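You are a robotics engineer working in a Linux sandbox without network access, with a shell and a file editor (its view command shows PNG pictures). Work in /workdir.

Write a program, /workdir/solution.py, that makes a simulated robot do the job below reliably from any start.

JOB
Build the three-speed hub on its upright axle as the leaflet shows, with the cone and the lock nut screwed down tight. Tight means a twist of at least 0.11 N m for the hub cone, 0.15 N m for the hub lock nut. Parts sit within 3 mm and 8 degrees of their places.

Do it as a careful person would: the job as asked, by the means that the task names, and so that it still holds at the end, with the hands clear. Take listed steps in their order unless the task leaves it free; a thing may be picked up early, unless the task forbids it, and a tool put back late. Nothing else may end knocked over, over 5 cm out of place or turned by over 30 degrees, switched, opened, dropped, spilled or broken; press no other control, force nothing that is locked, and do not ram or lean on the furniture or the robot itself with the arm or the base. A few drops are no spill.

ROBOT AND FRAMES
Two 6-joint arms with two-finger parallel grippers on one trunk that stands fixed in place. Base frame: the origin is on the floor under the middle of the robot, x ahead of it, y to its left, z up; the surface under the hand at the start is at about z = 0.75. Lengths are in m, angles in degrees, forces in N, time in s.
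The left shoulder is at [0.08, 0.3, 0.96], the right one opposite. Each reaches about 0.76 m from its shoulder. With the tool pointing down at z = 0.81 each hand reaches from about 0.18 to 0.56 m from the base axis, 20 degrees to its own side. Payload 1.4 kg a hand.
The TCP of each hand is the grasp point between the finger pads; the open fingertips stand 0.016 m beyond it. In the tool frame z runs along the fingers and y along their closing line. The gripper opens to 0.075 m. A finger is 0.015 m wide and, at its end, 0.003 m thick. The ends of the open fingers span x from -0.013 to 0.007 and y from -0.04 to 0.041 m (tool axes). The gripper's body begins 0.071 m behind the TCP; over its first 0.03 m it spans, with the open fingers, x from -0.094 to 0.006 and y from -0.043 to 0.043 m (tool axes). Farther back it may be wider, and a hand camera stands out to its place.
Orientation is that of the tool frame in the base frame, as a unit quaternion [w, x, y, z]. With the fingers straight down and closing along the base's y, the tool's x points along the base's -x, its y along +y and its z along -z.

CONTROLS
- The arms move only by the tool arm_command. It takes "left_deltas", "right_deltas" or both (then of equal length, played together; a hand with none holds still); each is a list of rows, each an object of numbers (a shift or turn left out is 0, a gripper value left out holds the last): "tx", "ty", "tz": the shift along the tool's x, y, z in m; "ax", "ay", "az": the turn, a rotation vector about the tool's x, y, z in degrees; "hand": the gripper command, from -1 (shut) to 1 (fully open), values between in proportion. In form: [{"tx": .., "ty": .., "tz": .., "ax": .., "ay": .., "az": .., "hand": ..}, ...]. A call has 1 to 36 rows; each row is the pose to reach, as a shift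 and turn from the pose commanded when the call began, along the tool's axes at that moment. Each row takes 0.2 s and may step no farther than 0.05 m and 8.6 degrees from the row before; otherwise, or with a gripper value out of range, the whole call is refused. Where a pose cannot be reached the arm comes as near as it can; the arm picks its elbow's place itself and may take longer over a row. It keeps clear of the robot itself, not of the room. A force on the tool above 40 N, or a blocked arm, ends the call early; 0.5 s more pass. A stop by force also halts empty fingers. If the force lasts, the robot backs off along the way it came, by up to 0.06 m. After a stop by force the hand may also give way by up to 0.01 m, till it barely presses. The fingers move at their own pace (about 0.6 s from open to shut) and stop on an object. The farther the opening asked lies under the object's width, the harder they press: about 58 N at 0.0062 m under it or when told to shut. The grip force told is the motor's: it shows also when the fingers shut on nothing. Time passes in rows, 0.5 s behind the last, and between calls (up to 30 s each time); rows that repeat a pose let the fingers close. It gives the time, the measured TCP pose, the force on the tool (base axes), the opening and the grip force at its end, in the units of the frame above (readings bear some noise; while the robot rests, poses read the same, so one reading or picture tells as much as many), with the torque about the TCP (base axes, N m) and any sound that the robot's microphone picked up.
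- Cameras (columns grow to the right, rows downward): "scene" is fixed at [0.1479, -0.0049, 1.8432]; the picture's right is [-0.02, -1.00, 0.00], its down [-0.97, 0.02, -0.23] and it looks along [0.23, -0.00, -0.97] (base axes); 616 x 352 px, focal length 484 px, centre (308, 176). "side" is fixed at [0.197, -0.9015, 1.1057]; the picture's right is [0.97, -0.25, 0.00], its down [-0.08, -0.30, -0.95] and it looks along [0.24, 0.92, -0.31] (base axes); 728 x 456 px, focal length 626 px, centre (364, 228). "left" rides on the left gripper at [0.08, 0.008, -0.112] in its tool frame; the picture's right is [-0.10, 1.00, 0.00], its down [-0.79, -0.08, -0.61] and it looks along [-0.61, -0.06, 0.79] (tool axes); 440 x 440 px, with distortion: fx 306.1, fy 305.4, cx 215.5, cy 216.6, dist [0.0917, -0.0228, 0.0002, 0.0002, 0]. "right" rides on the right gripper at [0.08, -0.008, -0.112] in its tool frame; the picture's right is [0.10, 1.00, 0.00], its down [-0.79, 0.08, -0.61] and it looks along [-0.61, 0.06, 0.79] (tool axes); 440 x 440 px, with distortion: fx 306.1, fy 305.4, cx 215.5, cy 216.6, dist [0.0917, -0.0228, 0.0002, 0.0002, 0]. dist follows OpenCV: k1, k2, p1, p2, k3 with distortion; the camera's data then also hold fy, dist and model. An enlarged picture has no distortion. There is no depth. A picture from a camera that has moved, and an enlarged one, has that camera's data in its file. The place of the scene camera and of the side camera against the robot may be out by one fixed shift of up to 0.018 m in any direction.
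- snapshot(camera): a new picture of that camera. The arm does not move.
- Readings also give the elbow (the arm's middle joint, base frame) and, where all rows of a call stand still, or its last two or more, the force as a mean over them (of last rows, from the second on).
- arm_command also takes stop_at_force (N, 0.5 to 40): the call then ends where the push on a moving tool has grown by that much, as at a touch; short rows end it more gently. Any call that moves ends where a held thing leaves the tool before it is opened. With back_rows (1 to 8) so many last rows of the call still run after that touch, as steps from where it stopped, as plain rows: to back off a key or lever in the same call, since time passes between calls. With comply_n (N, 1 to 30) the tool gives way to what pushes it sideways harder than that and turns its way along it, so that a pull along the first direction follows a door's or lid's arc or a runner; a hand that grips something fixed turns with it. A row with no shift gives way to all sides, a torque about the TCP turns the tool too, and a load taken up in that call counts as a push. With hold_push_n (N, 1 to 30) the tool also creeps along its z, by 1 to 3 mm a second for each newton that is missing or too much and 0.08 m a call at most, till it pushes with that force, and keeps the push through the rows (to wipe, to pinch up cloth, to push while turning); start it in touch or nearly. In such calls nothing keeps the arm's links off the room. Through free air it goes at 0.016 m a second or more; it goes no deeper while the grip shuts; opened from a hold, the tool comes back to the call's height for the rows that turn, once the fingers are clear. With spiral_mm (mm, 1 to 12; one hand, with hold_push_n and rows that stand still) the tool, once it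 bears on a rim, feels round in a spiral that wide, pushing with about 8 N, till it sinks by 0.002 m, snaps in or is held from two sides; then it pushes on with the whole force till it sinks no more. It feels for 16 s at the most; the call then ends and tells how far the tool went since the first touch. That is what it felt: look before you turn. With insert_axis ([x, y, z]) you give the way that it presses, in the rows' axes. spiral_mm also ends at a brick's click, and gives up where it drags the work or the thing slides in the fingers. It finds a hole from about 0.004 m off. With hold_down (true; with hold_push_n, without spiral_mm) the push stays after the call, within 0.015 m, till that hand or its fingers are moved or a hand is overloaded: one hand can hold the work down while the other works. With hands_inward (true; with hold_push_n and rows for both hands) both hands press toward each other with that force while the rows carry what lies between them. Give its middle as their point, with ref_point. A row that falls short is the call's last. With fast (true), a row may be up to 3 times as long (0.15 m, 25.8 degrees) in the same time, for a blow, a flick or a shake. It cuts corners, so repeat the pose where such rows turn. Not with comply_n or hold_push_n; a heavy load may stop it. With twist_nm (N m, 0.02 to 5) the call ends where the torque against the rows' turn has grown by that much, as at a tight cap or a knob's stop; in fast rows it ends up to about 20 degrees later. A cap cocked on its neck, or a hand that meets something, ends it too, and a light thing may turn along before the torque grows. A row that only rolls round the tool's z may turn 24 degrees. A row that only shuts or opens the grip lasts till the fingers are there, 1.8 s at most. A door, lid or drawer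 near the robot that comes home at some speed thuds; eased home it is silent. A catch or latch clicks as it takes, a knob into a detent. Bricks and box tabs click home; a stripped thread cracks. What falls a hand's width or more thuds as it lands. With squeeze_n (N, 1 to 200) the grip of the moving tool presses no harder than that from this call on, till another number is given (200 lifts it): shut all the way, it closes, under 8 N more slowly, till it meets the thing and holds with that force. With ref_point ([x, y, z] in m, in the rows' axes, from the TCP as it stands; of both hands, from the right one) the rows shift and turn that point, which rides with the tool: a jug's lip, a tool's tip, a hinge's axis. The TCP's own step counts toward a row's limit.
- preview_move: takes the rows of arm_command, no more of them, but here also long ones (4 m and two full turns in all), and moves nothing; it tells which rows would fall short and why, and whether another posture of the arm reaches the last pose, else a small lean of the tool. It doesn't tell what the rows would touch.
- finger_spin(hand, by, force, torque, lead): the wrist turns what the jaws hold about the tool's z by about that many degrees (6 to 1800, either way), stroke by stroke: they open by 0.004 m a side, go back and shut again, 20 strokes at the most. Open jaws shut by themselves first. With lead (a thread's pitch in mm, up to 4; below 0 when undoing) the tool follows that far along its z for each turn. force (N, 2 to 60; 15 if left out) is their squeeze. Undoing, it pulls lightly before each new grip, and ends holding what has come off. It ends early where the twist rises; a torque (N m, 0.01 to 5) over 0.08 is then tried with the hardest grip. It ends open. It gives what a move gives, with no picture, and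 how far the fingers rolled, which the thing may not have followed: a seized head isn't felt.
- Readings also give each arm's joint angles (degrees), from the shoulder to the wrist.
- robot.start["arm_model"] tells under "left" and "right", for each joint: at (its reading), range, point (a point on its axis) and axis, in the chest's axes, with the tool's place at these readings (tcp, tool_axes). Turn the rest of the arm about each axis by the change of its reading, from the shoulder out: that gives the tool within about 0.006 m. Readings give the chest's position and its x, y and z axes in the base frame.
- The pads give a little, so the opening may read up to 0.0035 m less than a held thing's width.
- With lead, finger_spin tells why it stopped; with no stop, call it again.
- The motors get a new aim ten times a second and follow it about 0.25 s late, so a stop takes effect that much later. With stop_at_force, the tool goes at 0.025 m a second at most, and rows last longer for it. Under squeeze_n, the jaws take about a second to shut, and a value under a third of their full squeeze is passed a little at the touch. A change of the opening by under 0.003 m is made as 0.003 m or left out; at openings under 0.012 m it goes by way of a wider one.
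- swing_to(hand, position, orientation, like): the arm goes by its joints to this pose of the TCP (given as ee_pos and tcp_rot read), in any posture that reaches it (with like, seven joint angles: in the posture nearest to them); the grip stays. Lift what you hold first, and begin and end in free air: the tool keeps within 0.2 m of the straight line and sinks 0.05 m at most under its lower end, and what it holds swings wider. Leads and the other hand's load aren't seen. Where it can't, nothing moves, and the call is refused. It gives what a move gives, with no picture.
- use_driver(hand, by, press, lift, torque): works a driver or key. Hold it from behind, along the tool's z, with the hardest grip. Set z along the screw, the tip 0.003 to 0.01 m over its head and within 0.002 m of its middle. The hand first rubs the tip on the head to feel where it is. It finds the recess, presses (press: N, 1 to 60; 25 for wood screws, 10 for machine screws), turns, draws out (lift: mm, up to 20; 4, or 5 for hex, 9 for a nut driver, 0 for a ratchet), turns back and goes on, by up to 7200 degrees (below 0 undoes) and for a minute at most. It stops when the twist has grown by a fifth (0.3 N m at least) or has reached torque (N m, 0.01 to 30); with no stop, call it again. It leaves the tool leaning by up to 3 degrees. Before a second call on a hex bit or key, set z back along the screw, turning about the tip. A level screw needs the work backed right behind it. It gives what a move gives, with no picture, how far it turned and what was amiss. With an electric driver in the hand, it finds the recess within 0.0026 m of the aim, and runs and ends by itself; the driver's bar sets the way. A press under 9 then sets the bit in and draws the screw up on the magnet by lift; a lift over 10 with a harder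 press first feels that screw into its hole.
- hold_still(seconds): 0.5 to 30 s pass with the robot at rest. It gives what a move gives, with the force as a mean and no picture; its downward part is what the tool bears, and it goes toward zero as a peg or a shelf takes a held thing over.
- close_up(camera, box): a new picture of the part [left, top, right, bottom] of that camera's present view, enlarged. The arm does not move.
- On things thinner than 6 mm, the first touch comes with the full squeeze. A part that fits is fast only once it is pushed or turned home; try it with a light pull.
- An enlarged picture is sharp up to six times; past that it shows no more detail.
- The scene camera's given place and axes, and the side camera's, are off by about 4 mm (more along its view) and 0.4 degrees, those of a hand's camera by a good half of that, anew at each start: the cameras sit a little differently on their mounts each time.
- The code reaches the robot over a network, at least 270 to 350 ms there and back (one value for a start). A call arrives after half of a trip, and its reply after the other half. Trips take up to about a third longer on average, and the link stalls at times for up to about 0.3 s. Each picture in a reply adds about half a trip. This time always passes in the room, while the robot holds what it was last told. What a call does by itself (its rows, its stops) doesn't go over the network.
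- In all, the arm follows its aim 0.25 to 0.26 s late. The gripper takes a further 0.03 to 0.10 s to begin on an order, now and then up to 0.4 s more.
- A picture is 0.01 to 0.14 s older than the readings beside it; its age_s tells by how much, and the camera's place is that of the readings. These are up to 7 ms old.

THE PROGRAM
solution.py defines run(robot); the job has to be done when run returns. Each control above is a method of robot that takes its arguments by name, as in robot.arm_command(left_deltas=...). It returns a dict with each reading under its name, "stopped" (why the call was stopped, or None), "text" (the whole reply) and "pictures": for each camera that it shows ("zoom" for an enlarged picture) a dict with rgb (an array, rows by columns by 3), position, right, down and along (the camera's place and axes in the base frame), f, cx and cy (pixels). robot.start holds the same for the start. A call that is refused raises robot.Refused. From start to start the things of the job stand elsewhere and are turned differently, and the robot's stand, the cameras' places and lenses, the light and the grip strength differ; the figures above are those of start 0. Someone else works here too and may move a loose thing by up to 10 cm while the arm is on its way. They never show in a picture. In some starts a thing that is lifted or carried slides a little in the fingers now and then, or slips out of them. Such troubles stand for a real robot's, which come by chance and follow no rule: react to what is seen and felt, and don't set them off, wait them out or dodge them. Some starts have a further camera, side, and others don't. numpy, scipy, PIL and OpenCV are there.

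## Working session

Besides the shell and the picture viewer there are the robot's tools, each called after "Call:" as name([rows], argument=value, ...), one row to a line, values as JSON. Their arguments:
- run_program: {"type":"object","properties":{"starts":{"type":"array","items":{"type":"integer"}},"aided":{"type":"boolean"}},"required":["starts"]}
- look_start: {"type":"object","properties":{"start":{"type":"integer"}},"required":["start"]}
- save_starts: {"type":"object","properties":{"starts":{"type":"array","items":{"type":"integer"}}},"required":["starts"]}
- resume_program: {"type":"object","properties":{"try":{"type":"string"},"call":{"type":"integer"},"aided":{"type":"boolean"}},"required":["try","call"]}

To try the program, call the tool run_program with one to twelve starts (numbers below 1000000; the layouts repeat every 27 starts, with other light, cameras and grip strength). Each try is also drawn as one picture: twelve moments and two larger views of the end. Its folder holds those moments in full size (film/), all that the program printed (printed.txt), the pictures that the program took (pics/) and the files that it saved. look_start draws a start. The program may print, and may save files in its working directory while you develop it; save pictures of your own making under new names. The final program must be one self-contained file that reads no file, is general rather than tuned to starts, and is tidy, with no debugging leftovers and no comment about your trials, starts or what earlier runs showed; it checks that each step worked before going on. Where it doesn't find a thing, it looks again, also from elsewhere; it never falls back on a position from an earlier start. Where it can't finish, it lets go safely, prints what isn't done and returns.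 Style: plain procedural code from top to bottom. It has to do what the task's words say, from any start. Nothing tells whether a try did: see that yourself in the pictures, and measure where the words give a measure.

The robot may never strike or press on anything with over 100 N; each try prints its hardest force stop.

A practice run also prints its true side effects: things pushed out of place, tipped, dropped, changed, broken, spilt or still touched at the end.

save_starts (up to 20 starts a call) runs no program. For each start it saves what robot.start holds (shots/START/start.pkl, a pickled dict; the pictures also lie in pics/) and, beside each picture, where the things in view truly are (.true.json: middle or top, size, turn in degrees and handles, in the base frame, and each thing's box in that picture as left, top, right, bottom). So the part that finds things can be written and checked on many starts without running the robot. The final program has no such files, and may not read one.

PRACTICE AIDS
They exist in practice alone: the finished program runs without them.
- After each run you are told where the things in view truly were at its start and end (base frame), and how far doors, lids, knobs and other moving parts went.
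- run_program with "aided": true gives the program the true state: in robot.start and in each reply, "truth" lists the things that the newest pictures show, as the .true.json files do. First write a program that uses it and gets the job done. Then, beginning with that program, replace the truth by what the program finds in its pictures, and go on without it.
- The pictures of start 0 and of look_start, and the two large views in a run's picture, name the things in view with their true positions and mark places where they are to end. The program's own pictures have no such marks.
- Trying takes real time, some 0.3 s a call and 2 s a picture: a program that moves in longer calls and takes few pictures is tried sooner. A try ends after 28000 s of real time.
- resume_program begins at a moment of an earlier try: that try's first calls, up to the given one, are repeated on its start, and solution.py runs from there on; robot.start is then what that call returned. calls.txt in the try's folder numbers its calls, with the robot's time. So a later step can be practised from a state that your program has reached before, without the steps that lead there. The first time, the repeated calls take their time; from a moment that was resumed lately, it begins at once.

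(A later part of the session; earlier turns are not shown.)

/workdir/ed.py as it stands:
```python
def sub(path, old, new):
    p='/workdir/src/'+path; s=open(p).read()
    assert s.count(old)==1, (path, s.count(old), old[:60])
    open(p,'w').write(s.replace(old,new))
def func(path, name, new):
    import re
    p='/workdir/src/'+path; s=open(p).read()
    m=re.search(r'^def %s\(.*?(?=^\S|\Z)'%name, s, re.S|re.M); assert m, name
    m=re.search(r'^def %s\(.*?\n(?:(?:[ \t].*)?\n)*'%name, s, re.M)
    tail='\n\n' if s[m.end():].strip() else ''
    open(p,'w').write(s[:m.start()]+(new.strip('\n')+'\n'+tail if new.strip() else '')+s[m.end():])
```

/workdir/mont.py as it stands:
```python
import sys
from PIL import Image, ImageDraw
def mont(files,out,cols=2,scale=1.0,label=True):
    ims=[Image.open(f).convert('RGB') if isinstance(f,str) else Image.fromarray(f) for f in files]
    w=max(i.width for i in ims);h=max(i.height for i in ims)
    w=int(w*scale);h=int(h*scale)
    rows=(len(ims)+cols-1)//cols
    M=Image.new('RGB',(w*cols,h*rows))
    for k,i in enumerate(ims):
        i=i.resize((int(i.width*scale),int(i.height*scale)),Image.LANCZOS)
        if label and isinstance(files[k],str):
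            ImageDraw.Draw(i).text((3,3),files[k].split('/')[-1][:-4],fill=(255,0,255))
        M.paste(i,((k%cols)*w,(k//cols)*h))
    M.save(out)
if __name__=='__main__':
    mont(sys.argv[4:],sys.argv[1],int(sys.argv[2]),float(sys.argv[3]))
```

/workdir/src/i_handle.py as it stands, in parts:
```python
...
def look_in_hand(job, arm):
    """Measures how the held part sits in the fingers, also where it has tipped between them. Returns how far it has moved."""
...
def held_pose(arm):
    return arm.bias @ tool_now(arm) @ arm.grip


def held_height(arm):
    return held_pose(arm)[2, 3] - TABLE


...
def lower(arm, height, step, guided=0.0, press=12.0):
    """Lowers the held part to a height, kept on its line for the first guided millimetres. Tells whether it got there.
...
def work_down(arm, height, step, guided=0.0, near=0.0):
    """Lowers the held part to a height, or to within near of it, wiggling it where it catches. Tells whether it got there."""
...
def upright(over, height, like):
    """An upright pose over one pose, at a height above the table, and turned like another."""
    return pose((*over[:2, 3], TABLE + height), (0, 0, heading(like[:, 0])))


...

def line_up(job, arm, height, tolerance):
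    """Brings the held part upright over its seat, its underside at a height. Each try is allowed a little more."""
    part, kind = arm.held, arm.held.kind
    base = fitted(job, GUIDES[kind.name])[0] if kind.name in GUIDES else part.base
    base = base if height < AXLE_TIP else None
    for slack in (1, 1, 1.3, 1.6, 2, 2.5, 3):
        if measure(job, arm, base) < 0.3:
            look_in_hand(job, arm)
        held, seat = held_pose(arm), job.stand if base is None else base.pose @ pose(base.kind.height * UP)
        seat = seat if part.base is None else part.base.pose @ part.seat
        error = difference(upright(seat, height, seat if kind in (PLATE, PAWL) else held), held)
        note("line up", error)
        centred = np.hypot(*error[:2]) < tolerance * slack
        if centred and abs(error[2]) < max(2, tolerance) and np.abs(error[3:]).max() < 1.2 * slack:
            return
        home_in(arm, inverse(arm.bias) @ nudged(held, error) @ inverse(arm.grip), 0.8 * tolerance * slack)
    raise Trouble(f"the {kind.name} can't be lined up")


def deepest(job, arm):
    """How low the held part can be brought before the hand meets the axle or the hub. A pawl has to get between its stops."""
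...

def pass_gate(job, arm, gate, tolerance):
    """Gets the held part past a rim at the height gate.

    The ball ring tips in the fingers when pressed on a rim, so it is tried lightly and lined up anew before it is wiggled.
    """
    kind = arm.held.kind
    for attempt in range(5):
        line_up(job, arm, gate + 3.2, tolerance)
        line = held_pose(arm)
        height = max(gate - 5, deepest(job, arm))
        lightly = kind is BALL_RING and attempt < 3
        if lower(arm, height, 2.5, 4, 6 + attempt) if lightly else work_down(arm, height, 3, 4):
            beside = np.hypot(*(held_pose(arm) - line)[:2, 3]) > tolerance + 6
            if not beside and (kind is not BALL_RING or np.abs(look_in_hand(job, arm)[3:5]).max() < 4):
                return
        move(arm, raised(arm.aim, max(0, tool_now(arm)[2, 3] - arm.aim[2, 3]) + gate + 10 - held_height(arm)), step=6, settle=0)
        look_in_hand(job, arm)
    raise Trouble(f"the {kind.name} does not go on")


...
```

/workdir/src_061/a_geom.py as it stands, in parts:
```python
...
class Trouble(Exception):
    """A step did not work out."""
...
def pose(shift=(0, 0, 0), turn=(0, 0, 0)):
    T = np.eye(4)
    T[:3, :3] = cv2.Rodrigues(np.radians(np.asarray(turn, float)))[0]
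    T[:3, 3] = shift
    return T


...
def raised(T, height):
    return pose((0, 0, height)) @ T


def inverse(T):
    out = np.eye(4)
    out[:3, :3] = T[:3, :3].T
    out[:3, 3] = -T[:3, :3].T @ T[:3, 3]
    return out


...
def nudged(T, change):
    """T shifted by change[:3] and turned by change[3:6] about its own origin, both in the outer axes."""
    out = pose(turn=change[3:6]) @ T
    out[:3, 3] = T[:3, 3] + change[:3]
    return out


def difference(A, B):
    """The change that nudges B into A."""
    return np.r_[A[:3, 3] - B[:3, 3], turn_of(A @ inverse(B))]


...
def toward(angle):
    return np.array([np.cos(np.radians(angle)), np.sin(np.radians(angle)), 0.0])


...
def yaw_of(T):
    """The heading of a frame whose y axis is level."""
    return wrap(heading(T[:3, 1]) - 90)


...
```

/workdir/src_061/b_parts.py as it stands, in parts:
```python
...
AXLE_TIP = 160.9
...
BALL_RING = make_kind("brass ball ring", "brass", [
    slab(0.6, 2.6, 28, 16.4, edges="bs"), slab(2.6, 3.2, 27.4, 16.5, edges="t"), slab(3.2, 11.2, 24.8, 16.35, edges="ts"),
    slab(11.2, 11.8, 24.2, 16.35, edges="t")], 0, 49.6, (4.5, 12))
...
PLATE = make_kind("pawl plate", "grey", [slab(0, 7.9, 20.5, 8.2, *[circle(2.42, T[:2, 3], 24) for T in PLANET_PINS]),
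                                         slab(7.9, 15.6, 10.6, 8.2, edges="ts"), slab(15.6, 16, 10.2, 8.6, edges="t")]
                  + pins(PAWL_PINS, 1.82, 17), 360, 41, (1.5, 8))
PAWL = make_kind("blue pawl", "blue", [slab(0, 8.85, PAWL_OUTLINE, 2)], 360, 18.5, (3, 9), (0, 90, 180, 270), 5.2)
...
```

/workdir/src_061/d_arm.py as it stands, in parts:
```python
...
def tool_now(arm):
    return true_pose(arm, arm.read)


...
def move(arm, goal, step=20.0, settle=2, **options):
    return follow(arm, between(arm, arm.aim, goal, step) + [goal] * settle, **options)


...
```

```bash
cd /workdir && sed -n 310,360p src/i_handle.py; grep -n "GATES\b" src/*.py | head -3; grep -n -A14 "^GATES" src/*.py; grep -n -A6 "^def nudged\|^def upright\|^def toward" src/*.py
```

```text
def find_post(job, arm):
    """The pose from which the arm watches the axle without being in the way."""
    target, points = apply(job.stand, (0, 0, 100)), np.r_[job.fixed_points, apply(job.stand, SHELL.studs)]
    options = [(abs(turn) / 12 + abs(pitch - 32) / 10 + abs(distance - 400) / 35, bearing(arm, target) + turn, pitch, distance)
               for turn in range(-30, 31, 6) for pitch in (26, 32, 38, 44) for distance in (350, 375, 400, 430)]
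    for _, yaw, pitch, distance in sorted(options):
        T = viewpoint(arm, target, yaw, pitch, distance, np.tan(np.radians(52.5 - pitch - 34)))
        if reaches(arm, T, 5) and clearance(job, T, gripper_solids(WIDEST), points) > 15:
            return T
    raise Trouble(f"the {arm.side} arm has no place to watch from")


def make_room(job, arm, goal):
    """Parks the other arm unless it stands at its post and this arm's goal is well away from there."""
    other = other_arm(job, arm)
    if not at_post(other) or arm.outward * (goal[1, 3] - other.aim[1, 3]) < 200:
        park(job, other)


def at_post(arm):
    return arm.post is not None and np.abs(difference(arm.aim, arm.post)).max() < 1


def watch(job, arm):
    """Takes the arm to its post and ties its camera to the stand."""
    if at_post(arm) and arm.opening == WIDEST:
        return
    travel(job, arm, arm.post, settle=1)
    set_fingers(arm, WIDEST)
    view, worker = close_up(arm, apply(job.stand, (0, 0, 60)), 220), other_arm(job, arm)
    screens = screens_near(job, job.stand[:3, 3])[:-1] + [(gripper_solids(worker.width, 0.8), tool_now(worker))]
    seen, found = locate([view], STAND + AXLE, job.stand, (2, 2, 2, 0.2, 0.2, 0.2), 4, screens, (1.5, 0.7, 0.4), tries=3)
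    note("anchor", arm, view, SimpleNamespace(shape=STAND + AXLE, name="stand"), seen, found, difference(seen, job.stand))
    arm.bias = job.stand @ inverse(seen) if found > 0.4 else np.eye(4)


def upright(over, height, like):
    """An upright pose over one pose, at a height above the table, and turned like another."""
    return pose((*over[:2, 3], TABLE + height), (0, 0, heading(like[:, 0])))


def set_pose(job, part, T):
    """Gives a part of the hub a new pose; what sits on its pins goes along."""
    for other in job.parts:
        if other.fitted and other.base is part:
            set_pose(job, other, T @ inverse(part.pose) @ other.pose)
    part.pose = T


def measure(job, arm, base=None):
src/h_plan.py:14:GATES = {LARGE_CAGE.name: (TIP, SUN), DRIVER.name: (TIP, SUN), BALL_RING.name: ((AXLE_TIP, 4), (54.4, 0.45)),
src/h_plan.py:160:    watcher, gates = other_arm(job, arm), GATES[kind.name]
src/i_handle.py:505:    kind, guess = part.kind, raised(job.stand, GATES[part.kind.name][-1][0])
src/h_plan.py:14:GATES = {LARGE_CAGE.name: (TIP, SUN), DRIVER.name: (TIP, SUN), BALL_RING.name: ((AXLE_TIP, 4), (54.4, 0.45)),
src/h_plan.py-15-         SPRING.name: (TIP, SUN), CLUTCH.name: (TIP, SUN), CARRIER.name: (TIP, SUN), PLANET.name: ((99, 0.5),),
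src/h_plan.py-16-         GEAR_RING.name: ((AXLE_TIP, 4), (92, 0.7)), PLATE.name: (TIP, (99, 0.5)), PAWL.name: ((109, 0.5),),
src/h_plan.py-17-         SHELL.name: ((AXLE_TIP, 4), (109, 1.5), (92, 0.7)), SMALL_CAGE.name: ((AXLE_TIP, 0.7),),
src/h_plan.py-18-         CONE.name: ((AXLE_TIP, 0.6),), SPACER.name: ((AXLE_TIP, 0.7),), NUT.name: ((AXLE_TIP, 0.6),)}
src/h_plan.py-19-# For each kind: the height of its underside when it is home.
src/h_plan.py-20-SEATS = {LARGE_CAGE.name: 28.3, DRIVER.name: 29.6, BALL_RING.name: 38.4, SPRING.name: 54.7, CLUTCH.name: 63.4, CARRIER.name: 72,
src/h_plan.py-21-         PLANET.name: 79.7, GEAR_RING.name: 49.4, PLATE.name: 91.8, PAWL.name: 99.7, SHELL.name: 42.5, SMALL_CAGE.name: 121.7,
src/h_plan.py-22-         CONE.name: 130, SPACER.name: 140.2, NUT.name: 148.2}
src/h_plan.py-23-# Parts that fit closely round another part.
src/h_plan.py-24-GUIDES = {BALL_RING.name: DRIVER, GEAR_RING.name: CARRIER, SHELL.name: GEAR_RING}
src/h_plan.py-25-# The twists in N m at which screwing stops: well above tight, well below what harms the thread.
src/h_plan.py-26-TWISTS = {CONE.name: 0.2, NUT.name: 0.26}
src/h_plan.py-27-# Parts that go onto pins: the kind that carries the pins, and the seats in its frame.
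src/h_plan.py-28-PINNED = {PLANET.name: (CARRIER, PLANET_PINS), PAWL.name: (PLATE, [T @ spin(8) for T in PAWL_PINS]),
src/a_geom.py:66:def nudged(T, change):
src/a_geom.py-67-    """T shifted by change[:3] and turned by change[3:6] about its own origin, both in the outer axes."""
src/a_geom.py-68-    out = pose(turn=change[3:6]) @ T
src/a_geom.py-69-    out[:3, 3] = T[:3, 3] + change[:3]
src/a_geom.py-70-    return out
src/a_geom.py-71-
src/a_geom.py-72-
--
src/a_geom.py:86:def toward(angle):
src/a_geom.py-87-    return np.array([np.cos(np.radians(angle)), np.sin(np.radians(angle)), 0.0])
src/a_geom.py-88-
src/a_geom.py-89-
src/a_geom.py-90-def wrap(angle, period=360.0):
src/a_geom.py-91-    return (angle + period / 2) % period - period / 2
src/a_geom.py-92-
--
src/i_handle.py:347:def upright(over, height, like):
src/i_handle.py-348-    """An upright pose over one pose, at a height above the table, and turned like another."""
src/i_handle.py-349-    return pose((*over[:2, 3], TABLE + height), (0, 0, heading(like[:, 0])))
src/i_handle.py-350-
src/i_handle.py-351-
src/i_handle.py-352-def set_pose(job, part, T):
src/i_handle.py-353-    """Gives a part of the hub a new pose; what sits on its pins goes along."""
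```

```bash
cd /workdir && grep -a -n "" runs/066_start504/log.txt | cut -c1-210 | grep -a -v "^[0-9]*:+" | sed -n 1,150p
```

```text
1:21 21 adrift right False [-3.22 -4.99 -11.62 -1.35 1.1 0.16]
2:70 89 scan left [341. 226. 999.] 0 [240. -185. 855. 475.] [] 23788
3:71 89 identify pawl plate 0.72 | planet carrier 0.37 |
4:71 89 FOUND pawl plate [374.85 284.89] -157.87 0.72
5:71 89 identify 
6:72 89 identify sprocket driver 0.67 | gear ring 0.09 |
7:72 89 FOUND sprocket driver [562.9 337.04] 19.95 0.67
8:72 89 identify 
9:73 89 identify gear ring 0.77 | planet gear 0.63 |
10:73 89 FOUND gear ring [400.47 146.92] 0.0 0.77
11:73 89 identify planet gear 0.63 | small ball cage 0.11 |
12:73 89 FOUND planet gear [439.44 89.02] 17.68 0.63
13:73 89 identify 
14:74 89 identify planet carrier 0.68 | pawl plate 0.33 |
15:74 89 FOUND planet carrier [669.35 403.02] 8.7 0.68
16:74 89 identify 
17:75 89 identify red spring 0.71 |
18:75 89 FOUND red spring [333.6 202.31] 0.0 0.71
19:75 89 identify 
20:76 89 identify sliding clutch 0.65 | hub cone 0.17 |
21:76 89 FOUND sliding clutch [483.81 253.62] 137.51 0.65
22:76 89 identify 
23:77 89 identify blue pawl 0.77 | small ball cage 0.74 |
24:77 89 FOUND blue pawl [559.07 -38.07] 39.81 0.77
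25:77 89 identify small ball cage 0.74 | large ball cage 0.22 |
26:77 89 FOUND small ball cage [519.16 -15.44] -0.0 0.74
27:77 89 identify 
28:78 89 identify planet gear 0.60 | pawl plate 0.20 |
29:78 89 FOUND planet gear [606.29 268.37] 20.24 0.6
30:78 89 identify pawl plate 0.20 | sliding clutch 0.18 |
31:79 89 identify blue pawl 0.78 | lock nut 0.15 |
32:79 89 FOUND blue pawl [430.72 -49.56] 34.62 0.78
33:79 89 identify 
34:84 118 scan right [283. -242. 998.] 0 [240. -380. 855. 475.] [] 15640
35:85 118 identify lock nut 0.05 | sprocket driver 0.03 |
36:89 126 scan left [227. 343. 999.] 0 [220. -380. 855. 585.] [] 10559
37:90 126 identify hub cone 0.59 | small ball cage 0.39 |
38:90 126 FOUND hub cone [515.75 182.28] -0.0 0.59
39:90 126 identify large ball cage 0.58 | small ball cage 0.39 |
40:91 126 identify lock nut 0.69 | large ball cage 0.68 |
41:91 126 FOUND lock nut [532. 101.12] 13.42 0.69
42:91 126 identify large ball cage 0.58 | small ball cage 0.39 |
43:92 126 identify large ball cage 0.69 | small ball cage 0.38 |
44:92 126 FOUND large ball cage [599.83 120.05] -0.0 0.69
45:92 126 identify 
46:93 126 identify planet gear 0.62 | small ball cage 0.13 |
47:93 126 FOUND planet gear [362.14 502.71] 15.27 0.62
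48:93 126 identify 
49:95 138 scan left [467. 66. 1001.] 24 [220. -380. 855. 585.] [array([798., 74., 750.])] 6490
50:96 138 identify green spacer 0.76 | lock nut 0.28 |
51:96 138 FOUND green spacer [600.82 -198.04] 0.0 0.76
52:96 138 identify 
53:98 144 scan left [515. 420. 998.] 24 [220. -380. 895. 595.] [array([798., 74., 750.])] 3228
54:102 152 scan right [223. -136. 1000.] 0 [215. -380. 895. 595.] [array([798., 74., 750.])] 2053
55:106 158 scan left [350. 300. 1000.] 0 [215. -380. 895. 595.] [array([798., 74., 750.])] 1369
56:107 158 identify brass ball ring 0.77 | large ball cage 0.11 |
57:107 158 FOUND brass ball ring [446.65 424.39] -0.0 0.77
58:107 158 identify 
59:111 166 scan right [226. -345. 1001.] 12 [215. -380. 895. 595.] [array([798., 74., 750.])] 1027
60:112 166 identify hub shell 0.58 | gear ring 0.24 |
61:113 166 identify hub shell 0.62 | gear ring 0.24 |
62:113 166 FOUND hub shell [434.59 -213.3] 0.0 0.62
63:113 166 identify 
64:113 166 MISSING [] 18 STAND [489.08 107.66]
65:CHECKPOINT 0 call 113 t 166.0
66:113 166 RESCUE lock nut left 10 300 2.5 5.4
67:Trouble: the left arm has no clear way.
68:116 177 RESCUE lock nut left -10 60 2.5 5.4
69:119 188 look left lock nut 0.88 [1.53 -6.97 0.74 0.16 -0.32 -0.16]
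70:121 191 steer [-0.5 -8. -7.4] [0.7 -0.1 1.3] [-0.8 0.3 -0.3 -0.2 -0.4 -0.3]
71:124 194 steer [-0. 0.1 -3.2] [-0.1 0.9 -1.3] [-0.3 0. -1.] [-0.3 0. -1. 0.3 -0. -0.1]
72:125 194 look left lock nut 0.91 [0.87 0.48 -0.27 0.2 -0.31 0.15]
73:126 197 width 16.3 12.3
74:128 198 hand left lock nut 0.89 [-0.09 -0.14 0.08 0.2 -0.18 -0.11]
75:   [call 129 arm_command] stopped=None ['left hand out of reach, approached as far as the arm can: row 18 (row 18: joint 4 at its end (1 is at the shoulder); short by 0.004 m and 0.0 degrees)']
76:129 204 adrift left True [0. 0. 0. 0. 0. 0.]
77:   [call 131 arm_command] stopped=stopped in row 28 (left hand): the held thing left the tool; the commanded pose is now the measured one ['heard: thud, thud, thud, thud', 'stopped in row 28 (left hand): the
78:Trouble: the lock nut slipped out of the fingers.
79:132 214 adrift left True [-0.68 0.06 -2.65 0.18 0.18 -0.1]
80:137 221 scan left [227. 256. 999.] 12 [215. -380. 895. 595.] [array([798., 74., 750.])] 1425
81:138 221 identify blue pawl 0.42 | tipped lock nut 0.18 |
82:140 226 scan left [211. 215. 1000.] 12 [215. -380. 895. 595.] [array([798., 74., 750.])] 41
83:141 226 identify blue pawl 0.46 | tipped lock nut 0.19 |
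84:142 226 identify tipped lock nut 0.17 | planet carrier 0.11 |
85:142 226 FOUND blue pawl [209.79 -3.63] -62.18 0.46
86:142 226 identify tipped lock nut 0.19 | blue pawl 0.15 |
87:144 234 scan left [182. 179. 999.] 12 [215. -380. 895. 595.] [array([798., 74., 750.])] 23
88:145 234 identify tipped lock nut 0.25 | blue pawl 0.21 |
89:146 234 identify blue pawl 0.42 | tipped lock nut 0.32 |
90:148 241 scan left [312. 153. 998.] 0 [215. -380. 895. 595.] [array([798., 74., 750.])] 17751
91:152 248 scan right [454. -195. 1001.] 12 [215. -380. 895. 595.] [array([798., 74., 750.])] 11624
92:156 254 scan left [283. 360. 1000.] 0 [215. -380. 895. 595.] [array([798., 74., 750.])] 7518
93:158 258 scan left [458. 406. 1000.] 24 [215. -380. 895. 595.] [array([798., 74., 750.])] 4471
94:162 264 scan right [225. -255. 1001.] 12 [215. -380. 895. 595.] [array([798., 74., 750.])] 2044
95:166 270 scan left [227. 257. 998.] 0 [215. -380. 895. 595.] [array([798., 74., 750.])] 849
96:167 270 identify 
97:169 275 scan left [209. 386. 999.] 0 [215. -380. 895. 595.] [array([798., 74., 750.])] 429
98:173 282 scan right [227. -346. 999.] 12 [215. -380. 895. 595.] [array([798., 74., 750.])] 303
99:174 282 identify tipped lock nut 0.40 | lock nut 0.13 |
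100:178 290 scan left [261. 417. 998.] 12 [215. -380. 895. 595.] [array([798., 74., 750.])] 197
101:180 294 scan left [516. 422. 1001.] 24 [215. -380. 895. 595.] [array([798., 74., 750.])] 169
102:184 301 scan right [226. -345. 1001.] 12 [215. -380. 895. 595.] [array([798., 74., 750.])] 142
103:185 301 identify tipped lock nut 0.41 | lock nut 0.14 |
104:187 307 scan right [469. -302. 1000.] 12 [215. -380. 895. 595.] [array([798., 74., 750.])] 137
105:188 307 identify tipped lock nut 0.55 | sliding clutch 0.06 |
106:189 307 identify tipped lock nut 0.46 | lock nut 0.07 |
107:189 307 FOUND tipped lock nut [630.78 -378.52] -88.47 0.46
108:189 307 identify tipped lock nut 0.13 | lock nut 0.07 |
109:189 307 RESCUE tipped lock nut right 30 90 4.0 0
110:192 318 look right tipped lock nut 0.63 [4.47 -3.03 -2.54 0. 0. 1.26]
111:194 322 steer [5.2 -2.9 -8.9] [-1.2 -1.4 -1.4] [-0.4 -0.3 0.7 0.3 0.5 -0.3]
112:198 326 steer [-0.7 0.7 -1.9] [0.4 0.6 1.1] [0.2 -0.1 1.3] [-0. 0.1 -0.2 0.4 0.5 -0.3]
113:199 326 look right tipped lock nut 0.46 [-1.61 -1.56 1.45 1.05 2.19 -0.35]
114:202 330 steer [-1.7 -1.4 1.2] [-0.4 -0.7 2.1] [0.4 -0.4 1.3] [0.1 0.3 0.4 -0.2 -0. -0.2]
115:203 330 look right tipped lock nut 0.47 [-0.57 -0.78 0.41 1.51 0.21 -0.53]
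116:204 332 width 0.0 37.9
117:Trouble: the tipped lock nut was missed by the fingers.
118:206 335 adrift right False [-1.45 1.61 -7.77 -0.18 0.51 0.16]
119:212 345 scan right [456. -406. 999.] 12 [215. -380. 895. 595.] [array([798., 74., 750.])] 1137
120:216 351 scan left [290. 300. 999.] 0 [215. -380. 895. 595.] [array([798., 74., 750.])] 17751
121:220 357 scan right [282. -242. 1000.] 0 [215. -380. 895. 595.] [array([798., 74., 750.])] 9973
122:222 361 scan right [454. -194. 1001.] 24 [215. -380. 895. 595.] [array([798., 74., 750.])] 5058
123:226 367 scan left [470. 299. 1001.] 13 [215. -380. 895. 595.] [array([798., 74., 750.])] 2849
124:228 371 scan left [225. 344. 1001.] 0 [215. -380. 895. 595.] [array([798., 74., 750.])] 1521
125:229 371 identify tipped lock nut 0.43 | lock nut 0.18 |
126:230 371 identify tipped lock nut 0.15 | lock nut 0.07 |
127:234 382 scan right [209. -215. 1000.] 12 [215. -380. 895. 595.] [array([798., 74., 750.])] 795
128:236 385 scan right [224. -344. 1000.] 12 [215. -380. 895. 595.] [array([798., 74., 750.])] 442
129:237 385 identify tipped lock nut 0.39 | lock nut 0.14 |
130:241 395 scan left [467. 65. 1003.] 24 [215. -380. 895. 595.] [array([798., 74., 750.])] 345
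131:243 398 scan left [514. 176. 998.] 24 [215. -380. 895. 595.] [array([798., 74., 750.])] 268
132:245 403 scan left [208. 384. 999.] 12 [215. -380. 895. 595.] [array([798., 74., 750.])] 220
133:246 403 identify tipped lock nut 0.18 | lock nut 0.03 |
134:248 409 scan left [226. 257. 999.] 0 [215. -380. 895. 595.] [array([798., 74., 750.])] 202
135:252 415 scan right [226. -345. 1001.] 12 [215. -380. 895. 595.] [array([798., 74., 750.])] 148
136:253 415 identify tipped lock nut 0.41 | lock nut 0.13 |
137:257 424 scan left [517. 422. 1002.] 25 [215. -380. 895. 595.] [array([798., 74., 750.])] 148
138:259 428 scan left [312. 444. 999.] 0 [215. -380. 895. 595.] [array([798., 74., 750.])] 137
139:263 434 scan right [226. -343. 1001.] 12 [215. -380. 895. 595.] [array([798., 74., 750.])] 118
140:265 438 scan right [209. -216. 1000.] 12 [215. -380. 895. 595.] [array([798., 74., 750.])] 117
141:269 444 scan left [262. 416. 1001.] 12 [215. -380. 895. 595.] [array([798., 74., 750.])] 117
142:269 444 WAY large ball cage left 45 330 4.0 -14.13 2.1
143:272 454 look left large ball cage 0.64 [1.11 -4.29 -1.15 -0.08 0.03 0.]
144:274 457 steer [1.2 -5.7 -8.7] [0.5 0.4 1.5] [-1.3 0.2 -0.2 0.1 0.1 0.3]
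145:277 460 steer [-1.9 -0.6 -2.2] [-0.6 0.2 -1.1] [-0.6 0.5 -0.8] [-0.6 0.5 -0.8 0. 0.1 0.4]
146:278 460 look left large ball cage 0.61 [0.06 0.43 -0.11 -0.11 -0.01 -0.]
147:279 463 width 23.9 50.2
148:281 464 hand left large ball cage 0.55 [-0.59 0.29 -0.3 -0.15 -0.1 -0.]
149:285 475 anchor right stand 0.82 [-0.24 -0.64 -0.52 -0.06 0.11 -0.07]
150:286 475 hand left large ball cage 0.6 [-0.49 0.17 0.09 0.04 0.22 -0.]
```

```bash
cd /workdir && ls runs/066_start504/ | sed -n 1,400p | grep -a "n018[6-9]\|n019\|n020\|n022[89]\|n023[67]" ; . ./sh.sh; type show
```

```text
n0187_scan.jpg
n0187_scan.pkl
n0188_identify100.jpg
n0189_identify101.jpg
n0189_identify102.jpg
n0192_look.jpg
n0199_look.jpg
n0203_look.jpg
n0228_scan.jpg
n0228_scan.pkl
n0229_identify118.jpg
n0236_scan.jpg
n0236_scan.pkl
n0237_identify124.jpg
show is a function
show () 
{ 
    awk -v a=$2 -v b=$3 '/^[0-9]+ /{n=$1} n>=a&&n<=b' runs/$1/log.txt | grep -v " steer " | cut -c1-${4:-170}
}
```

```bash
cd /workdir/runs/066_start504 && python3 ../../mont.py ../../m.png 3 1 n0188_identify100.jpg n0189_identify101.jpg n0192_look.jpg n0199_look.jpg n0203_look.jpg n0237_identify124.jpg; cd ../..; grep -a -n "" runs/066_start504/log.txt | cut -c1-200 | grep -a -i "nut\|Trouble" | sed -n 28,90p
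```

```text
115:203 330 look right tipped lock nut 0.47 [-0.57 -0.78 0.41 1.51 0.21 -0.53]
117:Trouble: the tipped lock nut was missed by the fingers.
125:229 371 identify tipped lock nut 0.43 | lock nut 0.18 |
126:230 371 identify tipped lock nut 0.15 | lock nut 0.07 |
129:237 385 identify tipped lock nut 0.39 | lock nut 0.14 |
133:246 403 identify tipped lock nut 0.18 | lock nut 0.03 |
136:253 415 identify tipped lock nut 0.41 | lock nut 0.13 |
180:Trouble: the sprocket driver is not where it lay.
195:371 608 identify tipped lock nut 0.39 | lock nut 0.17 |
199:380 628 identify tipped lock nut 0.55 | blue pawl 0.33 |
200:381 628 identify tipped lock nut 0.19 | lock nut 0.19 |
201:381 628 FOUND tipped lock nut [219.28 12.82] -163.97 0.55
202:381 628 identify blue pawl 0.29 | tipped lock nut 0.21 |
207:385 628 TURNOVER tipped lock nut right -30 180 2 50 0 [360. 7.66] 45.73
208:390 645 look right tipped lock nut 0.45 [-5.17 -6.74 -0. 0.09 -0.67 -15.35]
209:Trouble: the tipped lock nut lies otherwise than thought.
210:Trouble: the tipped lock nut lies where no hand can stand it up.
213:397 656 identify tipped lock nut 0.18 | lock nut 0.07 |
217:402 664 identify tipped lock nut 0.26 | lock nut 0.23 |
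218:403 664 identify tipped lock nut 0.07 |
220:405 664 identify tipped lock nut 0.14 | lock nut 0.09 |
222:408 672 identify tipped lock nut 0.25 | blue pawl 0.21 |
223:409 672 identify blue pawl 0.42 | tipped lock nut 0.31 |
225:412 678 identify tipped lock nut 0.58 | sliding clutch 0.14 |
226:413 678 identify tipped lock nut 0.64 | lock nut 0.09 |
227:413 678 FOUND tipped lock nut [244.18 -237.26] -178.46 0.64
228:413 678 identify tipped lock nut 0.58 | sliding clutch 0.14 |
229:414 678 identify tipped lock nut 0.62 | lock nut 0.10 |
234:418 678 TURNOVER tipped lock nut right -20 180 4.0 50 0 [360. 7.66] 45.73
235:423 693 look right tipped lock nut 0.61 [7.68 7.89 -0.04 0.19 -12.67 -0.25]
238:428 699 look right tipped lock nut 0.57 [0.49 0.45 -0.31 0.15 -12.4 -0.15]
240:Trouble: the tipped lock nut was missed by the fingers.
243:439 714 identify tipped lock nut 0.43 | lock nut 0.14 |
244:440 714 identify tipped lock nut 0.47 | sliding clutch 0.15 |
245:440 714 FOUND tipped lock nut [261.47 -388.75] -88.75 0.47
246:440 714 identify tipped lock nut 0.39 | sliding clutch 0.15 |
263:456 714 TURNOVER tipped lock nut right -35 0 4.0 50 0 [360. 7.66] 45.73
264:459 733 look right tipped lock nut 0.71 [9.96 -0.36 -11.38 0. 0. -0.44]
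268:470 750 look right tipped lock nut 0.68 [-0.46 0.05 -2.22 0.39 -0.4 0.64]
271:478 763 look right tipped lock nut 0.54 [-0.51 -0.75 -0.91 -2.61 1.5 0.17]
274:486 776 look right tipped lock nut 0.6 [2.02 -0.52 -3.67 -1.1 1.42 -0.12]
277:494 789 look right tipped lock nut 0.6 [-0.26 -0.12 -2. -0.88 2.76 -0.23]
280:502 802 look right tipped lock nut 0.67 [-0.26 0.43 -2.88 0.39 0.51 0.12]
283:510 814 look right tipped lock nut 0.69 [-0.8 0.62 -1.05 0.55 -0.5 0.07]
284:Trouble: the fingers can't get round the tipped lock nut.
302:530 823 TURNOVER tipped lock nut right 40 0 4.0 -35 0 [320. 47.66] -36.78
303:533 833 look right tipped lock nut 0.11 [2.25 19.96 -2.53 0.21 -0.95 0.83]
304:Trouble: the tipped lock nut is not where it lay.
307:542 847 identify tipped lock nut 0.39 | lock nut 0.14 |
309:545 852 identify tipped lock nut 0.63 | lock nut 0.13 |
310:546 852 identify tipped lock nut 0.36 | lock nut 0.06 |
311:546 852 FOUND tipped lock nut [258.52 -388.8] -88.8 0.63
312:546 852 identify tipped lock nut 0.43 | lock nut 0.13 |
321:554 852 TURNOVER tipped lock nut right 50 0 4.0 -30 0 [340. -52.34] 101.5
322:557 869 look right tipped lock nut 0.11 [4.44 26.34 -5.31 -1.02 -0.78 0.98]
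323:Trouble: the tipped lock nut is not where it lay.
326:566 882 identify tipped lock nut 0.39 | lock nut 0.14 |
328:569 887 identify tipped lock nut 0.55 | lock nut 0.15 |
329:570 887 identify tipped lock nut 0.15 | lock nut 0.06 |
330:570 887 FOUND tipped lock nut [257.09 -388.83] 91.3 0.55
331:570 887 identify tipped lock nut 0.43 | lock nut 0.15 |
340:578 887 TURNOVER tipped lock nut right -35 180 4.0 50 0 [360. 7.66] 45.73
341:581 902 look right tipped lock nut 0.68 [7.51 -0.44 15.29 0. 0. -1.11]
```

View /workdir/m.png

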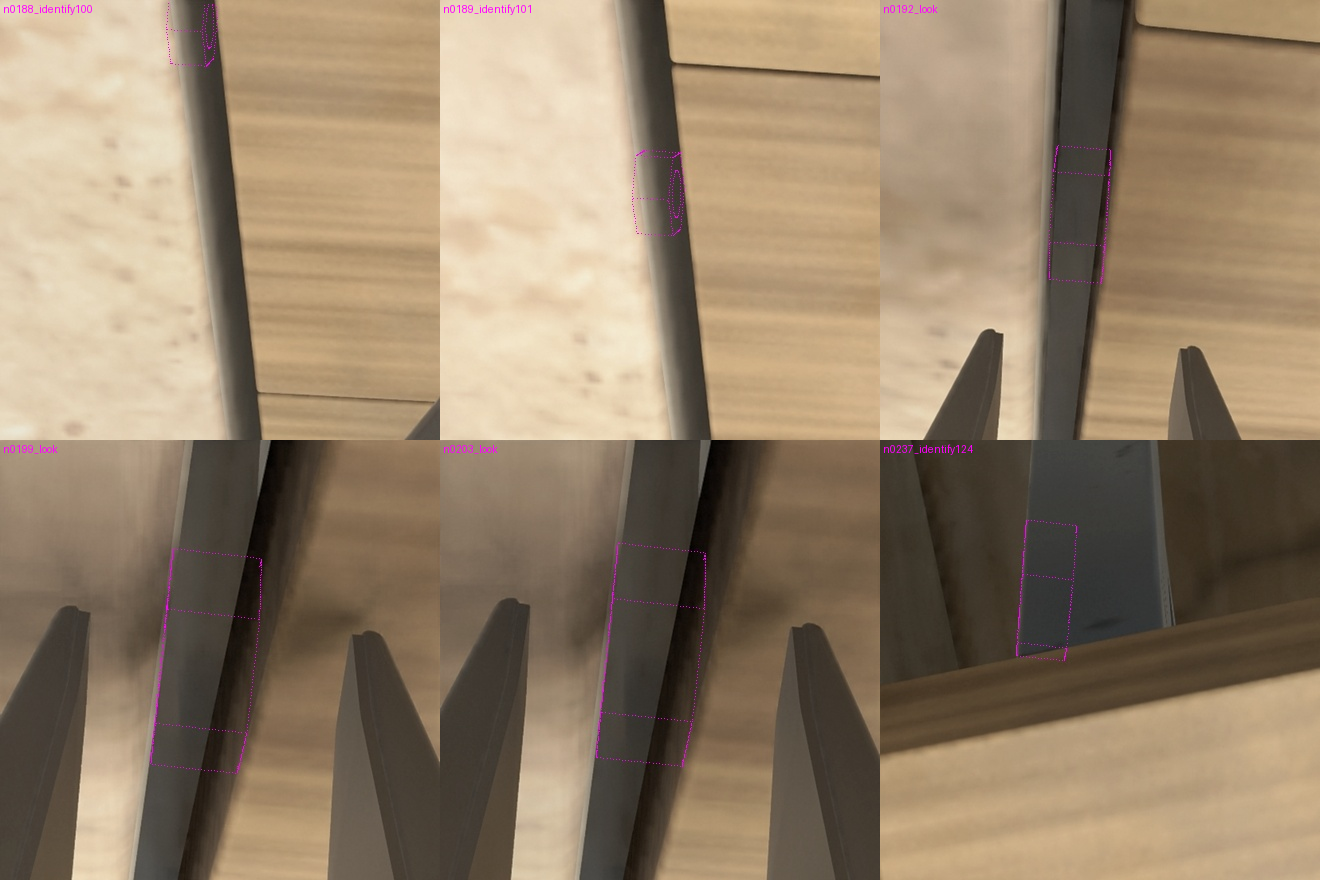

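```bash
cd /workdir && cat > tmp/e1.py <<'EOF'
from ed import *
sub('i_handle.py','''def line_up(job, arm, height, tolerance):
    """Brings the held part upright over its seat, its underside at a height. Each try is allowed a little more."""''',
'''def line_up(job, arm, height, tolerance, offset=np.zeros(6)):
    """Brings the held part over its seat, upright but for an offset, at a height. Each try is allowed a little more."""''')
sub('i_handle.py','''error = difference(upright(seat, height, seat if kind in (PLATE, PAWL) else held), held)''',
'''error = difference(nudged(upright(seat, height, seat if kind in (PLATE, PAWL) else held), offset), held)''')
func('i_handle.py','pass_gate','''def thread_on(job, arm, gate, tolerance):
    """Lowers the held part straight past a rim at the height gate. Tells whether it went on, and not beside it."""
    line_up(job, arm, gate + 3.2, tolerance)
    line = held_pose(arm)
    return work_down(arm, max(gate - 5, deepest(job, arm)), 3, 4) and np.hypot(*(held_pose(arm) - line)[:2, 3]) < tolerance + 6


def hook_on(job, arm, gate, tolerance):
    """Gets the ball ring over the driver's rim, which it fits too closely to be lowered straight. Tells whether it went on.

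    The ring comes down with its near side low and behind the rim, is drawn against the driver, and is then set level.
    """
    ahead, lean = toward(yaw_of(arm.aim)), 5 * toward(yaw_of(arm.aim) - 90)
    line_up(job, arm, gate + 4.6, tolerance, np.r_[-2.2 * ahead, lean])
    lower(arm, gate - 1, 2.5, 4, 5)
    move(arm, pose(6 * ahead) @ arm.aim, step=2, settle=0)
    move(arm, nudged(held_pose(arm), np.r_[0, 0, -1.5, -lean]) @ inverse(held_pose(arm)) @ arm.aim, settle=0)
    return lower(arm, gate - 5, 2.5, 0, 9) and np.abs(look_in_hand(job, arm)[3:5]).max() < 4


def pass_gate(job, arm, gate, tolerance):
    """Gets the held part past a rim at the height gate; where it catches, it is lifted and lined up anew."""
    kind = arm.held.kind
    put_on = hook_on if kind is BALL_RING and gate < AXLE_TIP else thread_on
    for _ in range(5):
        if put_on(job, arm, gate, tolerance):
            return
        move(arm, raised(arm.aim, max(0, tool_now(arm)[2, 3] - arm.aim[2, 3]) + gate + 10 - held_height(arm)), step=6, settle=0)
        look_in_hand(job, arm)
    raise Trouble(f"the {kind.name} does not go on")
''')
sub('h_plan.py','(54.4, 0.45)','(54.4, 0.7)')
EOF
PYTHONPATH=. python3 tmp/e1.py; cat x19.py; cat x8.py; cat src/d_arm.py
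```

```text
LAST=15
final_run=run
def run(robot):
    global bring_home, follow, build, find_on_hub
    cv2.setNumThreads(1)
    robot=Tap(robot); NOTE['robot']=robot; t0=time.time()
    rng=np.random.default_rng(int(robot.start['pictures']['left']['rgb'].sum()))
    real,real_follow,S,seen=bring_home,follow,dict(left=None),[]
    def my_follow(arm,poses,opening=None,**o):
        if S['left'] is None or arm.held is None or opening is not None: return real_follow(arm,poses,opening,**o)
        k=S['left']
        if k>=len(poses):
            S['left']-=len(poses); return real_follow(arm,poses,opening,**o)
        S['left']=None; part=arm.held
        if k: real_follow(arm,poses[:k],**o)
        if arm.held is None: return False
        part.pose=held_pose(arm); arm.held=None
        real_follow(arm,(poses[k:]+[poses[-1]]*3)[:3],min(arm.width+8,WIDEST))
        print('DROPPED',part.kind.name,(part.pose[:3,3]-JOB[0].stand[:3,3]).round(1),'lean',round(lean_of(part.pose),1),'call',robot.n)
        raise Lost(part,'was dropped')
    JOB=[None]
    def dropping(job,arm,gates):
        JOB[0]=job; key=(arm.held.kind.name,len(fitted(job,arm.held.kind)))
        if key not in seen and rng.random()<0.5: S['left']=int(rng.integers(0,35*len(gates)))
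        seen.append(key)
        try: return real(job,arm,gates)
        finally: S['left']=None
    bring_home,follow=dropping,my_follow
    real_build,real_find=build,find_on_hub
    def build(job,kind): return kind is not CONE and real_build(job,kind)
    def find_on_hub(job,part):
        ok=real_find(job,part)
        if not ok or above_seat(part)>1.6:
            print('TRUTH',ok,part.kind.name,round(above_seat(part),1),[(np.round(np.array(t['centre'])*1000-job.stand[:3,3]).tolist(),t.get('tilt')) for t in getattr(robot,'truth',[]) if NAMES.get(t['name']) is part.kind])
        return ok
    try:
        final_run(robot)
    except Exception: print(traceback.format_exc()[-1200:])
    print('calls',robot.n,'wall',round(time.time()-t0),'in calls',round(robot.wall),'cpu',round(time.process_time()))
RESUME=None; LAST=18
final_run=run
def run(robot):
    cv2.setNumThreads(1)
    robot=Tap(robot); NOTE['robot']=robot; t0=time.time()
    try:
        if RESUME:
            job=restore(robot,'/workdir/runs/%s/cp_%d.pkl'%RESUME)
            for n,k in list(enumerate(ORDER))[RESUME[1]:LAST]:
                if not build(job,k): print('FAILED',n,k.name); break
                checkpoint(job,str(n+1))
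            clear_hands(job)
        else:
            del ORDER[LAST:]; final_run(robot)
    except Exception: print(traceback.format_exc()[-1200:])
    print('calls',robot.n,'wall',round(time.time()-t0),'in calls',round(robot.wall),'cpu',round(time.process_time()))
# ---------------------------------------------------------------- the arms

JOINTS = [0, 1, 3, 4, 5, 6]
WIDEST = 75.0
# An arm's flaws: six joint offsets, two sag factors, its base's shift and tilt, its hand's shift and turn.
USUAL_FLAWS = np.r_[np.zeros(6), 1, 1, np.zeros(5), 1.5, 0, 2.3, np.zeros(3)]
FLAW_SPREAD = np.r_[1, 1, 1, 1.5, 2.5, 2.5, 0.3, 0.3, 2.5, 2.5, 2.5, 0.8, 0.8, 1, 1, 1, 0.3, 0.3, 0.3]
SAG = np.array([(0, 1.6, 1.5, 0, 0, 0), (0, 0, 0, 4.4, 4.4, 0)]) / 1000  # degrees per mm of lever: arm, wrist


def tool_pose(place, yaw, pitch):
    """The fingers close level and point down, leaning by pitch toward the heading yaw."""
    return pose(place) @ spin(yaw) @ pose(turn=(0, 180 - pitch, 0))


def pitch_of(T):
    return np.degrees(np.arctan2(T[:3, 2] @ toward(yaw_of(T)), -T[2, 2]))


def make_arm(robot, side):
    model = robot.start["arm_model"][side]
    chest = np.eye(4)
    chest[:3, :3], chest[:3, 3] = np.transpose(robot.start["chest axes"]), np.multiply(robot.start["chest position"], 1000)
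    home = pose(np.multiply(model["tcp"], 1000), Rotation.from_matrix(np.transpose(model["tool_axes"])).as_rotvec(degrees=True))
    arm = SimpleNamespace(robot=robot, side=side, outward=1 if side == "left" else -1, home=chest @ home,
                          rest=np.array(model["at"])[JOINTS], limits=np.array(model["range"])[JOINTS],
                          points=apply(chest, np.array(model["point"])[JOINTS] * 1000),
                          axes=unit(np.array(model["axis"])[JOINTS]) @ chest[:3, :3].T,
                          flaws=USUAL_FLAWS, opening=WIDEST, width=WIDEST, held=None, grip=None, hold=None, adrift=True,
                          bias=np.eye(4), post=None, reply=robot.start)
    arm.stated_mount = inverse(arm.home) @ make_view(robot.start["pictures"][side]).stated
    arm.mount = arm.stated_mount.copy()
    arm.read = arm.command = arm.home
    arm.aim = true_pose(arm, arm.home)
    return arm


def forward(arm, joints):
    """The tool's pose at these joint angles, and its change for each joint (per radian)."""
    turns = Rotation.from_rotvec(arm.axes * (joints - arm.rest)[:, None], degrees=True).as_matrix()
    R, t, axes, points = np.eye(3), np.zeros(3), [], []
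    for turn, axis, point in zip(turns, arm.axes, arm.points):
        axes.append(R @ axis)
        points.append(R @ point + t)
        R = R @ turn
        t = points[-1] - R @ point
    T = np.eye(4)
    T[:3, :3], T[:3, 3] = R @ arm.home[:3, :3], R @ arm.home[:3, 3] + t
    return T, np.c_[np.cross(axes, T[:3, 3] - np.array(points)), axes].T


def room_left(arm, joints):
    """How many degrees the joints are from the nearest limit or from a straight elbow."""
    return min((joints - arm.limits[:, 0]).min(), (arm.limits[:, 1] - joints).min(), joints[2] - 22)


def solve_joints(arm, T, joints=None):
    """Joint angles for a tool pose, and their room to the limits (below 0: out of reach)."""
    joints = np.r_[bearing(arm, T[:3, 3]), arm.rest[1:]] if joints is None else joints.copy()
    scale = np.r_[np.full(3, 0.005), np.ones(3)]
    for _ in range(25):
        now, slopes = forward(arm, joints)
        error = np.r_[T[:3, 3] - now[:3, 3], cv2.Rodrigues(T[:3, :3] @ now[:3, :3].T)[0].ravel()] * scale
        if np.abs(error).max() < 2e-5:
            return joints, room_left(arm, joints)
        slopes = slopes * scale[:, None]
        step = np.degrees(slopes.T @ np.linalg.solve(slopes @ slopes.T + 1e-5 * np.eye(6), error))
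        joints += step * min(1, 25 / np.abs(step).max())
    return joints, -90.0


def bend(arm, joints, flaws):
    """How far the joints truly are from their readings: fixed offsets and the sag under the arm's weight."""
    T, slopes = forward(arm, joints)
    levers = slopes[2] + np.cross(slopes[3:].T, T[:3, :3] @ (-35, 0, -90))[:, 2]
    return flaws[:6] - flaws[6:8] @ SAG * levers


def end_flaws(arm, flaws):
    return pose(arm.points[0] + flaws[8:11], (*flaws[11:13], 0)) @ pose(-arm.points[0]), pose(flaws[13:16], flaws[16:])


def flawed_pose(arm, joints, flaws):
    base, hand = end_flaws(arm, flaws)
    return base @ forward(arm, joints + bend(arm, joints, flaws))[0] @ hand


def true_pose(arm, read):
    return flawed_pose(arm, solve_joints(arm, read)[0], arm.flaws)


def command_for(arm, T, near=None):
    """The pose to command so that the tool truly gets to T, with its joint angles and their room to the limits."""
    base, hand = end_flaws(arm, arm.flaws)
    joints, spare = solve_joints(arm, inverse(base) @ T @ inverse(hand), near)
    told = joints - bend(arm, joints - bend(arm, joints, arm.flaws), arm.flaws)
    return forward(arm, told)[0], joints, min(spare, room_left(arm, told))


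def reaches(arm, T, margin=3.0):
    return command_for(arm, T)[2] >= margin


def stretch(arm, T):
    """By how many degrees the elbow is straighter at a pose than is good: nearly stretched, the arm steers badly."""
    return max(0.0, 62 - command_for(arm, T)[1][2])


def bearing(arm, point):
    return heading(np.subtract(point[:2], arm.points[0, :2]))


def extent(arm, point):
    return np.linalg.norm(np.subtract(point[:2], arm.points[0, :2]))


def take_readings(arm, reply):
    w, x, y, z = reply[arm.side + "_tcp_rot"]
    arm.read = pose(np.multiply(reply[arm.side + "_ee_pos"], 1000), Rotation.from_quat([x, y, z, w]).as_rotvec(degrees=True))
    arm.width = reply[arm.side + "_width"] * 1000
    arm.reply = reply


def check_load(arm):
    if arm.held and "left the tool" in (arm.reply["stopped"] or ""):
        part, arm.held = arm.held, None
        part.pose = tool_now(arm) @ arm.grip
        raise Lost(part, "slipped out of the fingers")


def tool_now(arm):
    return true_pose(arm, arm.read)


def between(arm, A, B, step=30.0, turn=6.0):
    """Poses from A (left out) to B, on an arc round the arm's base."""
    base = pose(arm.points[0])
    angles = bearing(arm, A[:3, 3]), bearing(arm, B[:3, 3])
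    first, last = (spin(-angle) @ inverse(base) @ T for angle, T in zip(angles, (A, B)))
    change, swing = difference(last, first), angles[1] - angles[0]
    length = np.hypot(np.linalg.norm(change[:3]), np.radians(swing) * max(extent(arm, A[:3, 3]), extent(arm, B[:3, 3])))
    count = int(np.ceil(max(length / step, (np.linalg.norm(change[3:]) + abs(swing)) / turn, 1)))
    return [base @ spin(angles[0] + swing * share) @ nudged(first, change * share) for share in np.arange(1, count + 1) / count]


def row_to(arm, command):
    step = inverse(arm.command) @ command
    return dict(zip(("tx", "ty", "tz", "ax", "ay", "az"), np.r_[step[:3, 3] / 1000, turn_of(step)].tolist()))


def follow(arm, poses, opening=None, **options):
    """Runs the tool through true poses, a row each. Tells whether it got to the end unstopped."""
    joints, fingers = None, {} if opening is None else {"hand": float(np.clip(2 * opening / WIDEST - 1, -1, 1))}
    for first in range(0, len(poses), 36):
        rows = []
        for T in poses[first:first + 36]:
            command, joints, _ = command_for(arm, T, joints)
            rows.append({**row_to(arm, command), **fingers})
        try:
            reply = arm.robot.arm_command(**{arm.side + "_deltas": rows}, **options)
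        except arm.robot.Refused as refusal:
            raise Trouble(f"the {arm.side} arm refused a move: {refusal}") from refusal
        take_readings(arm, reply)
        arm.opening = arm.opening if opening is None else opening
        if reply["stopped"] or "out of reach" in reply["text"]:
            arm.command, arm.aim, arm.adrift = arm.read, tool_now(arm), True
            check_load(arm)
            return False
        arm.command, arm.aim = command, T
    return True


def meets_body(arm, T):
    """Asks the robot whether its own body would keep the arm from coming down to a pose, with a little to spare."""
    poses = between(arm, arm.aim, raised(T, 130), 120, 30) + [pose((-4, 0, -3)) @ T]
    try:
        text = arm.robot.preview_move(**{arm.side + "_deltas": [row_to(arm, command_for(arm, S)[0]) for S in poses]})["text"]
    except arm.robot.Refused:
        return False
    note("preview", arm.side, T[:3, 3], yaw_of(T), pitch_of(T), len(poses), text[:150])
    return text.split(" (")[0].endswith(f" {len(poses)}") and "other arm" not in text


def move(arm, goal, step=20.0, settle=2, **options):
    return follow(arm, between(arm, arm.aim, goal, step) + [goal] * settle, **options)


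def set_fingers(arm, opening, **options):
    follow(arm, [arm.aim] * 2, opening, **options)


def regain_command(arm):
    """Makes the commanded pose known exactly by naming it outright. For free air only."""
    for aim in (arm.aim, raised(tool_now(arm), 6)):
        command = command_for(arm, aim)[0]
        x, y, z, w = Rotation.from_matrix(command[:3, :3]).as_quat().tolist()
        try:
            reply = arm.robot.swing_to(hand=arm.side, position=(command[:3, 3] / 1000).tolist(), orientation=[w, x, y, z],
                                       like=list(arm.reply[arm.side + "_joint angles"]))
        except arm.robot.Refused:
            continue
        take_readings(arm, reply)
        arm.adrift = bool(arm.reply["stopped"])
        arm.command, arm.aim = (arm.read, tool_now(arm)) if arm.adrift else (command, aim)
        return check_load(arm)


# ---------------------------------------------------------------- the hand cameras

def placed(arm, picture):
    """A view that knows the tool's and the camera's true poses."""
    view = make_view(picture)
    view.arm, view.read = arm, view.stated @ inverse(arm.stated_mount)
    view.tool = true_pose(arm, view.read)
    view.eye = view.tool @ arm.mount
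    view.hand = (gripper_solids(arm.width, 0.8), inverse(arm.mount))
    return view


def snapshot(arm):
    return placed(arm, arm.robot.snapshot(camera=arm.side)["pictures"][arm.side])


def close_up(arm, point, field, eye=None):
    """An enlarged picture, about field millimetres wide, round a point of the room."""
    lens = arm.robot.start["pictures"][arm.side]
    size = lens["rgb"].shape[0]
    x, y, depth = apply(inverse(tool_now(arm) @ arm.mount if eye is None else eye), point)
    half = np.clip(field / 2 * lens["f"] / max(depth, 50), size / 12, size / 2)
    middle = np.array([x, y]) / max(depth, 50)
    middle = middle * (1 + lens["dist"][0] * (middle @ middle)) * lens["f"] + (lens["cx"], lens["cy"])
    middle = np.clip(middle, half, size - half)
    return placed(arm, arm.robot.close_up(camera=arm.side, box=np.r_[middle - half, middle + half].tolist())["pictures"]["zoom"])


def viewpoint(arm, point, yaw, pitch, distance, rise=-0.3):
    """The tool pose from which the camera sees a point at that distance; rise is its place in the picture's height."""
    T = tool_pose((0, 0, 0), yaw, pitch)
    return pose(point - apply(T @ arm.mount, unit(np.array([0, rise, 1.0])) * distance)) @ T
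```

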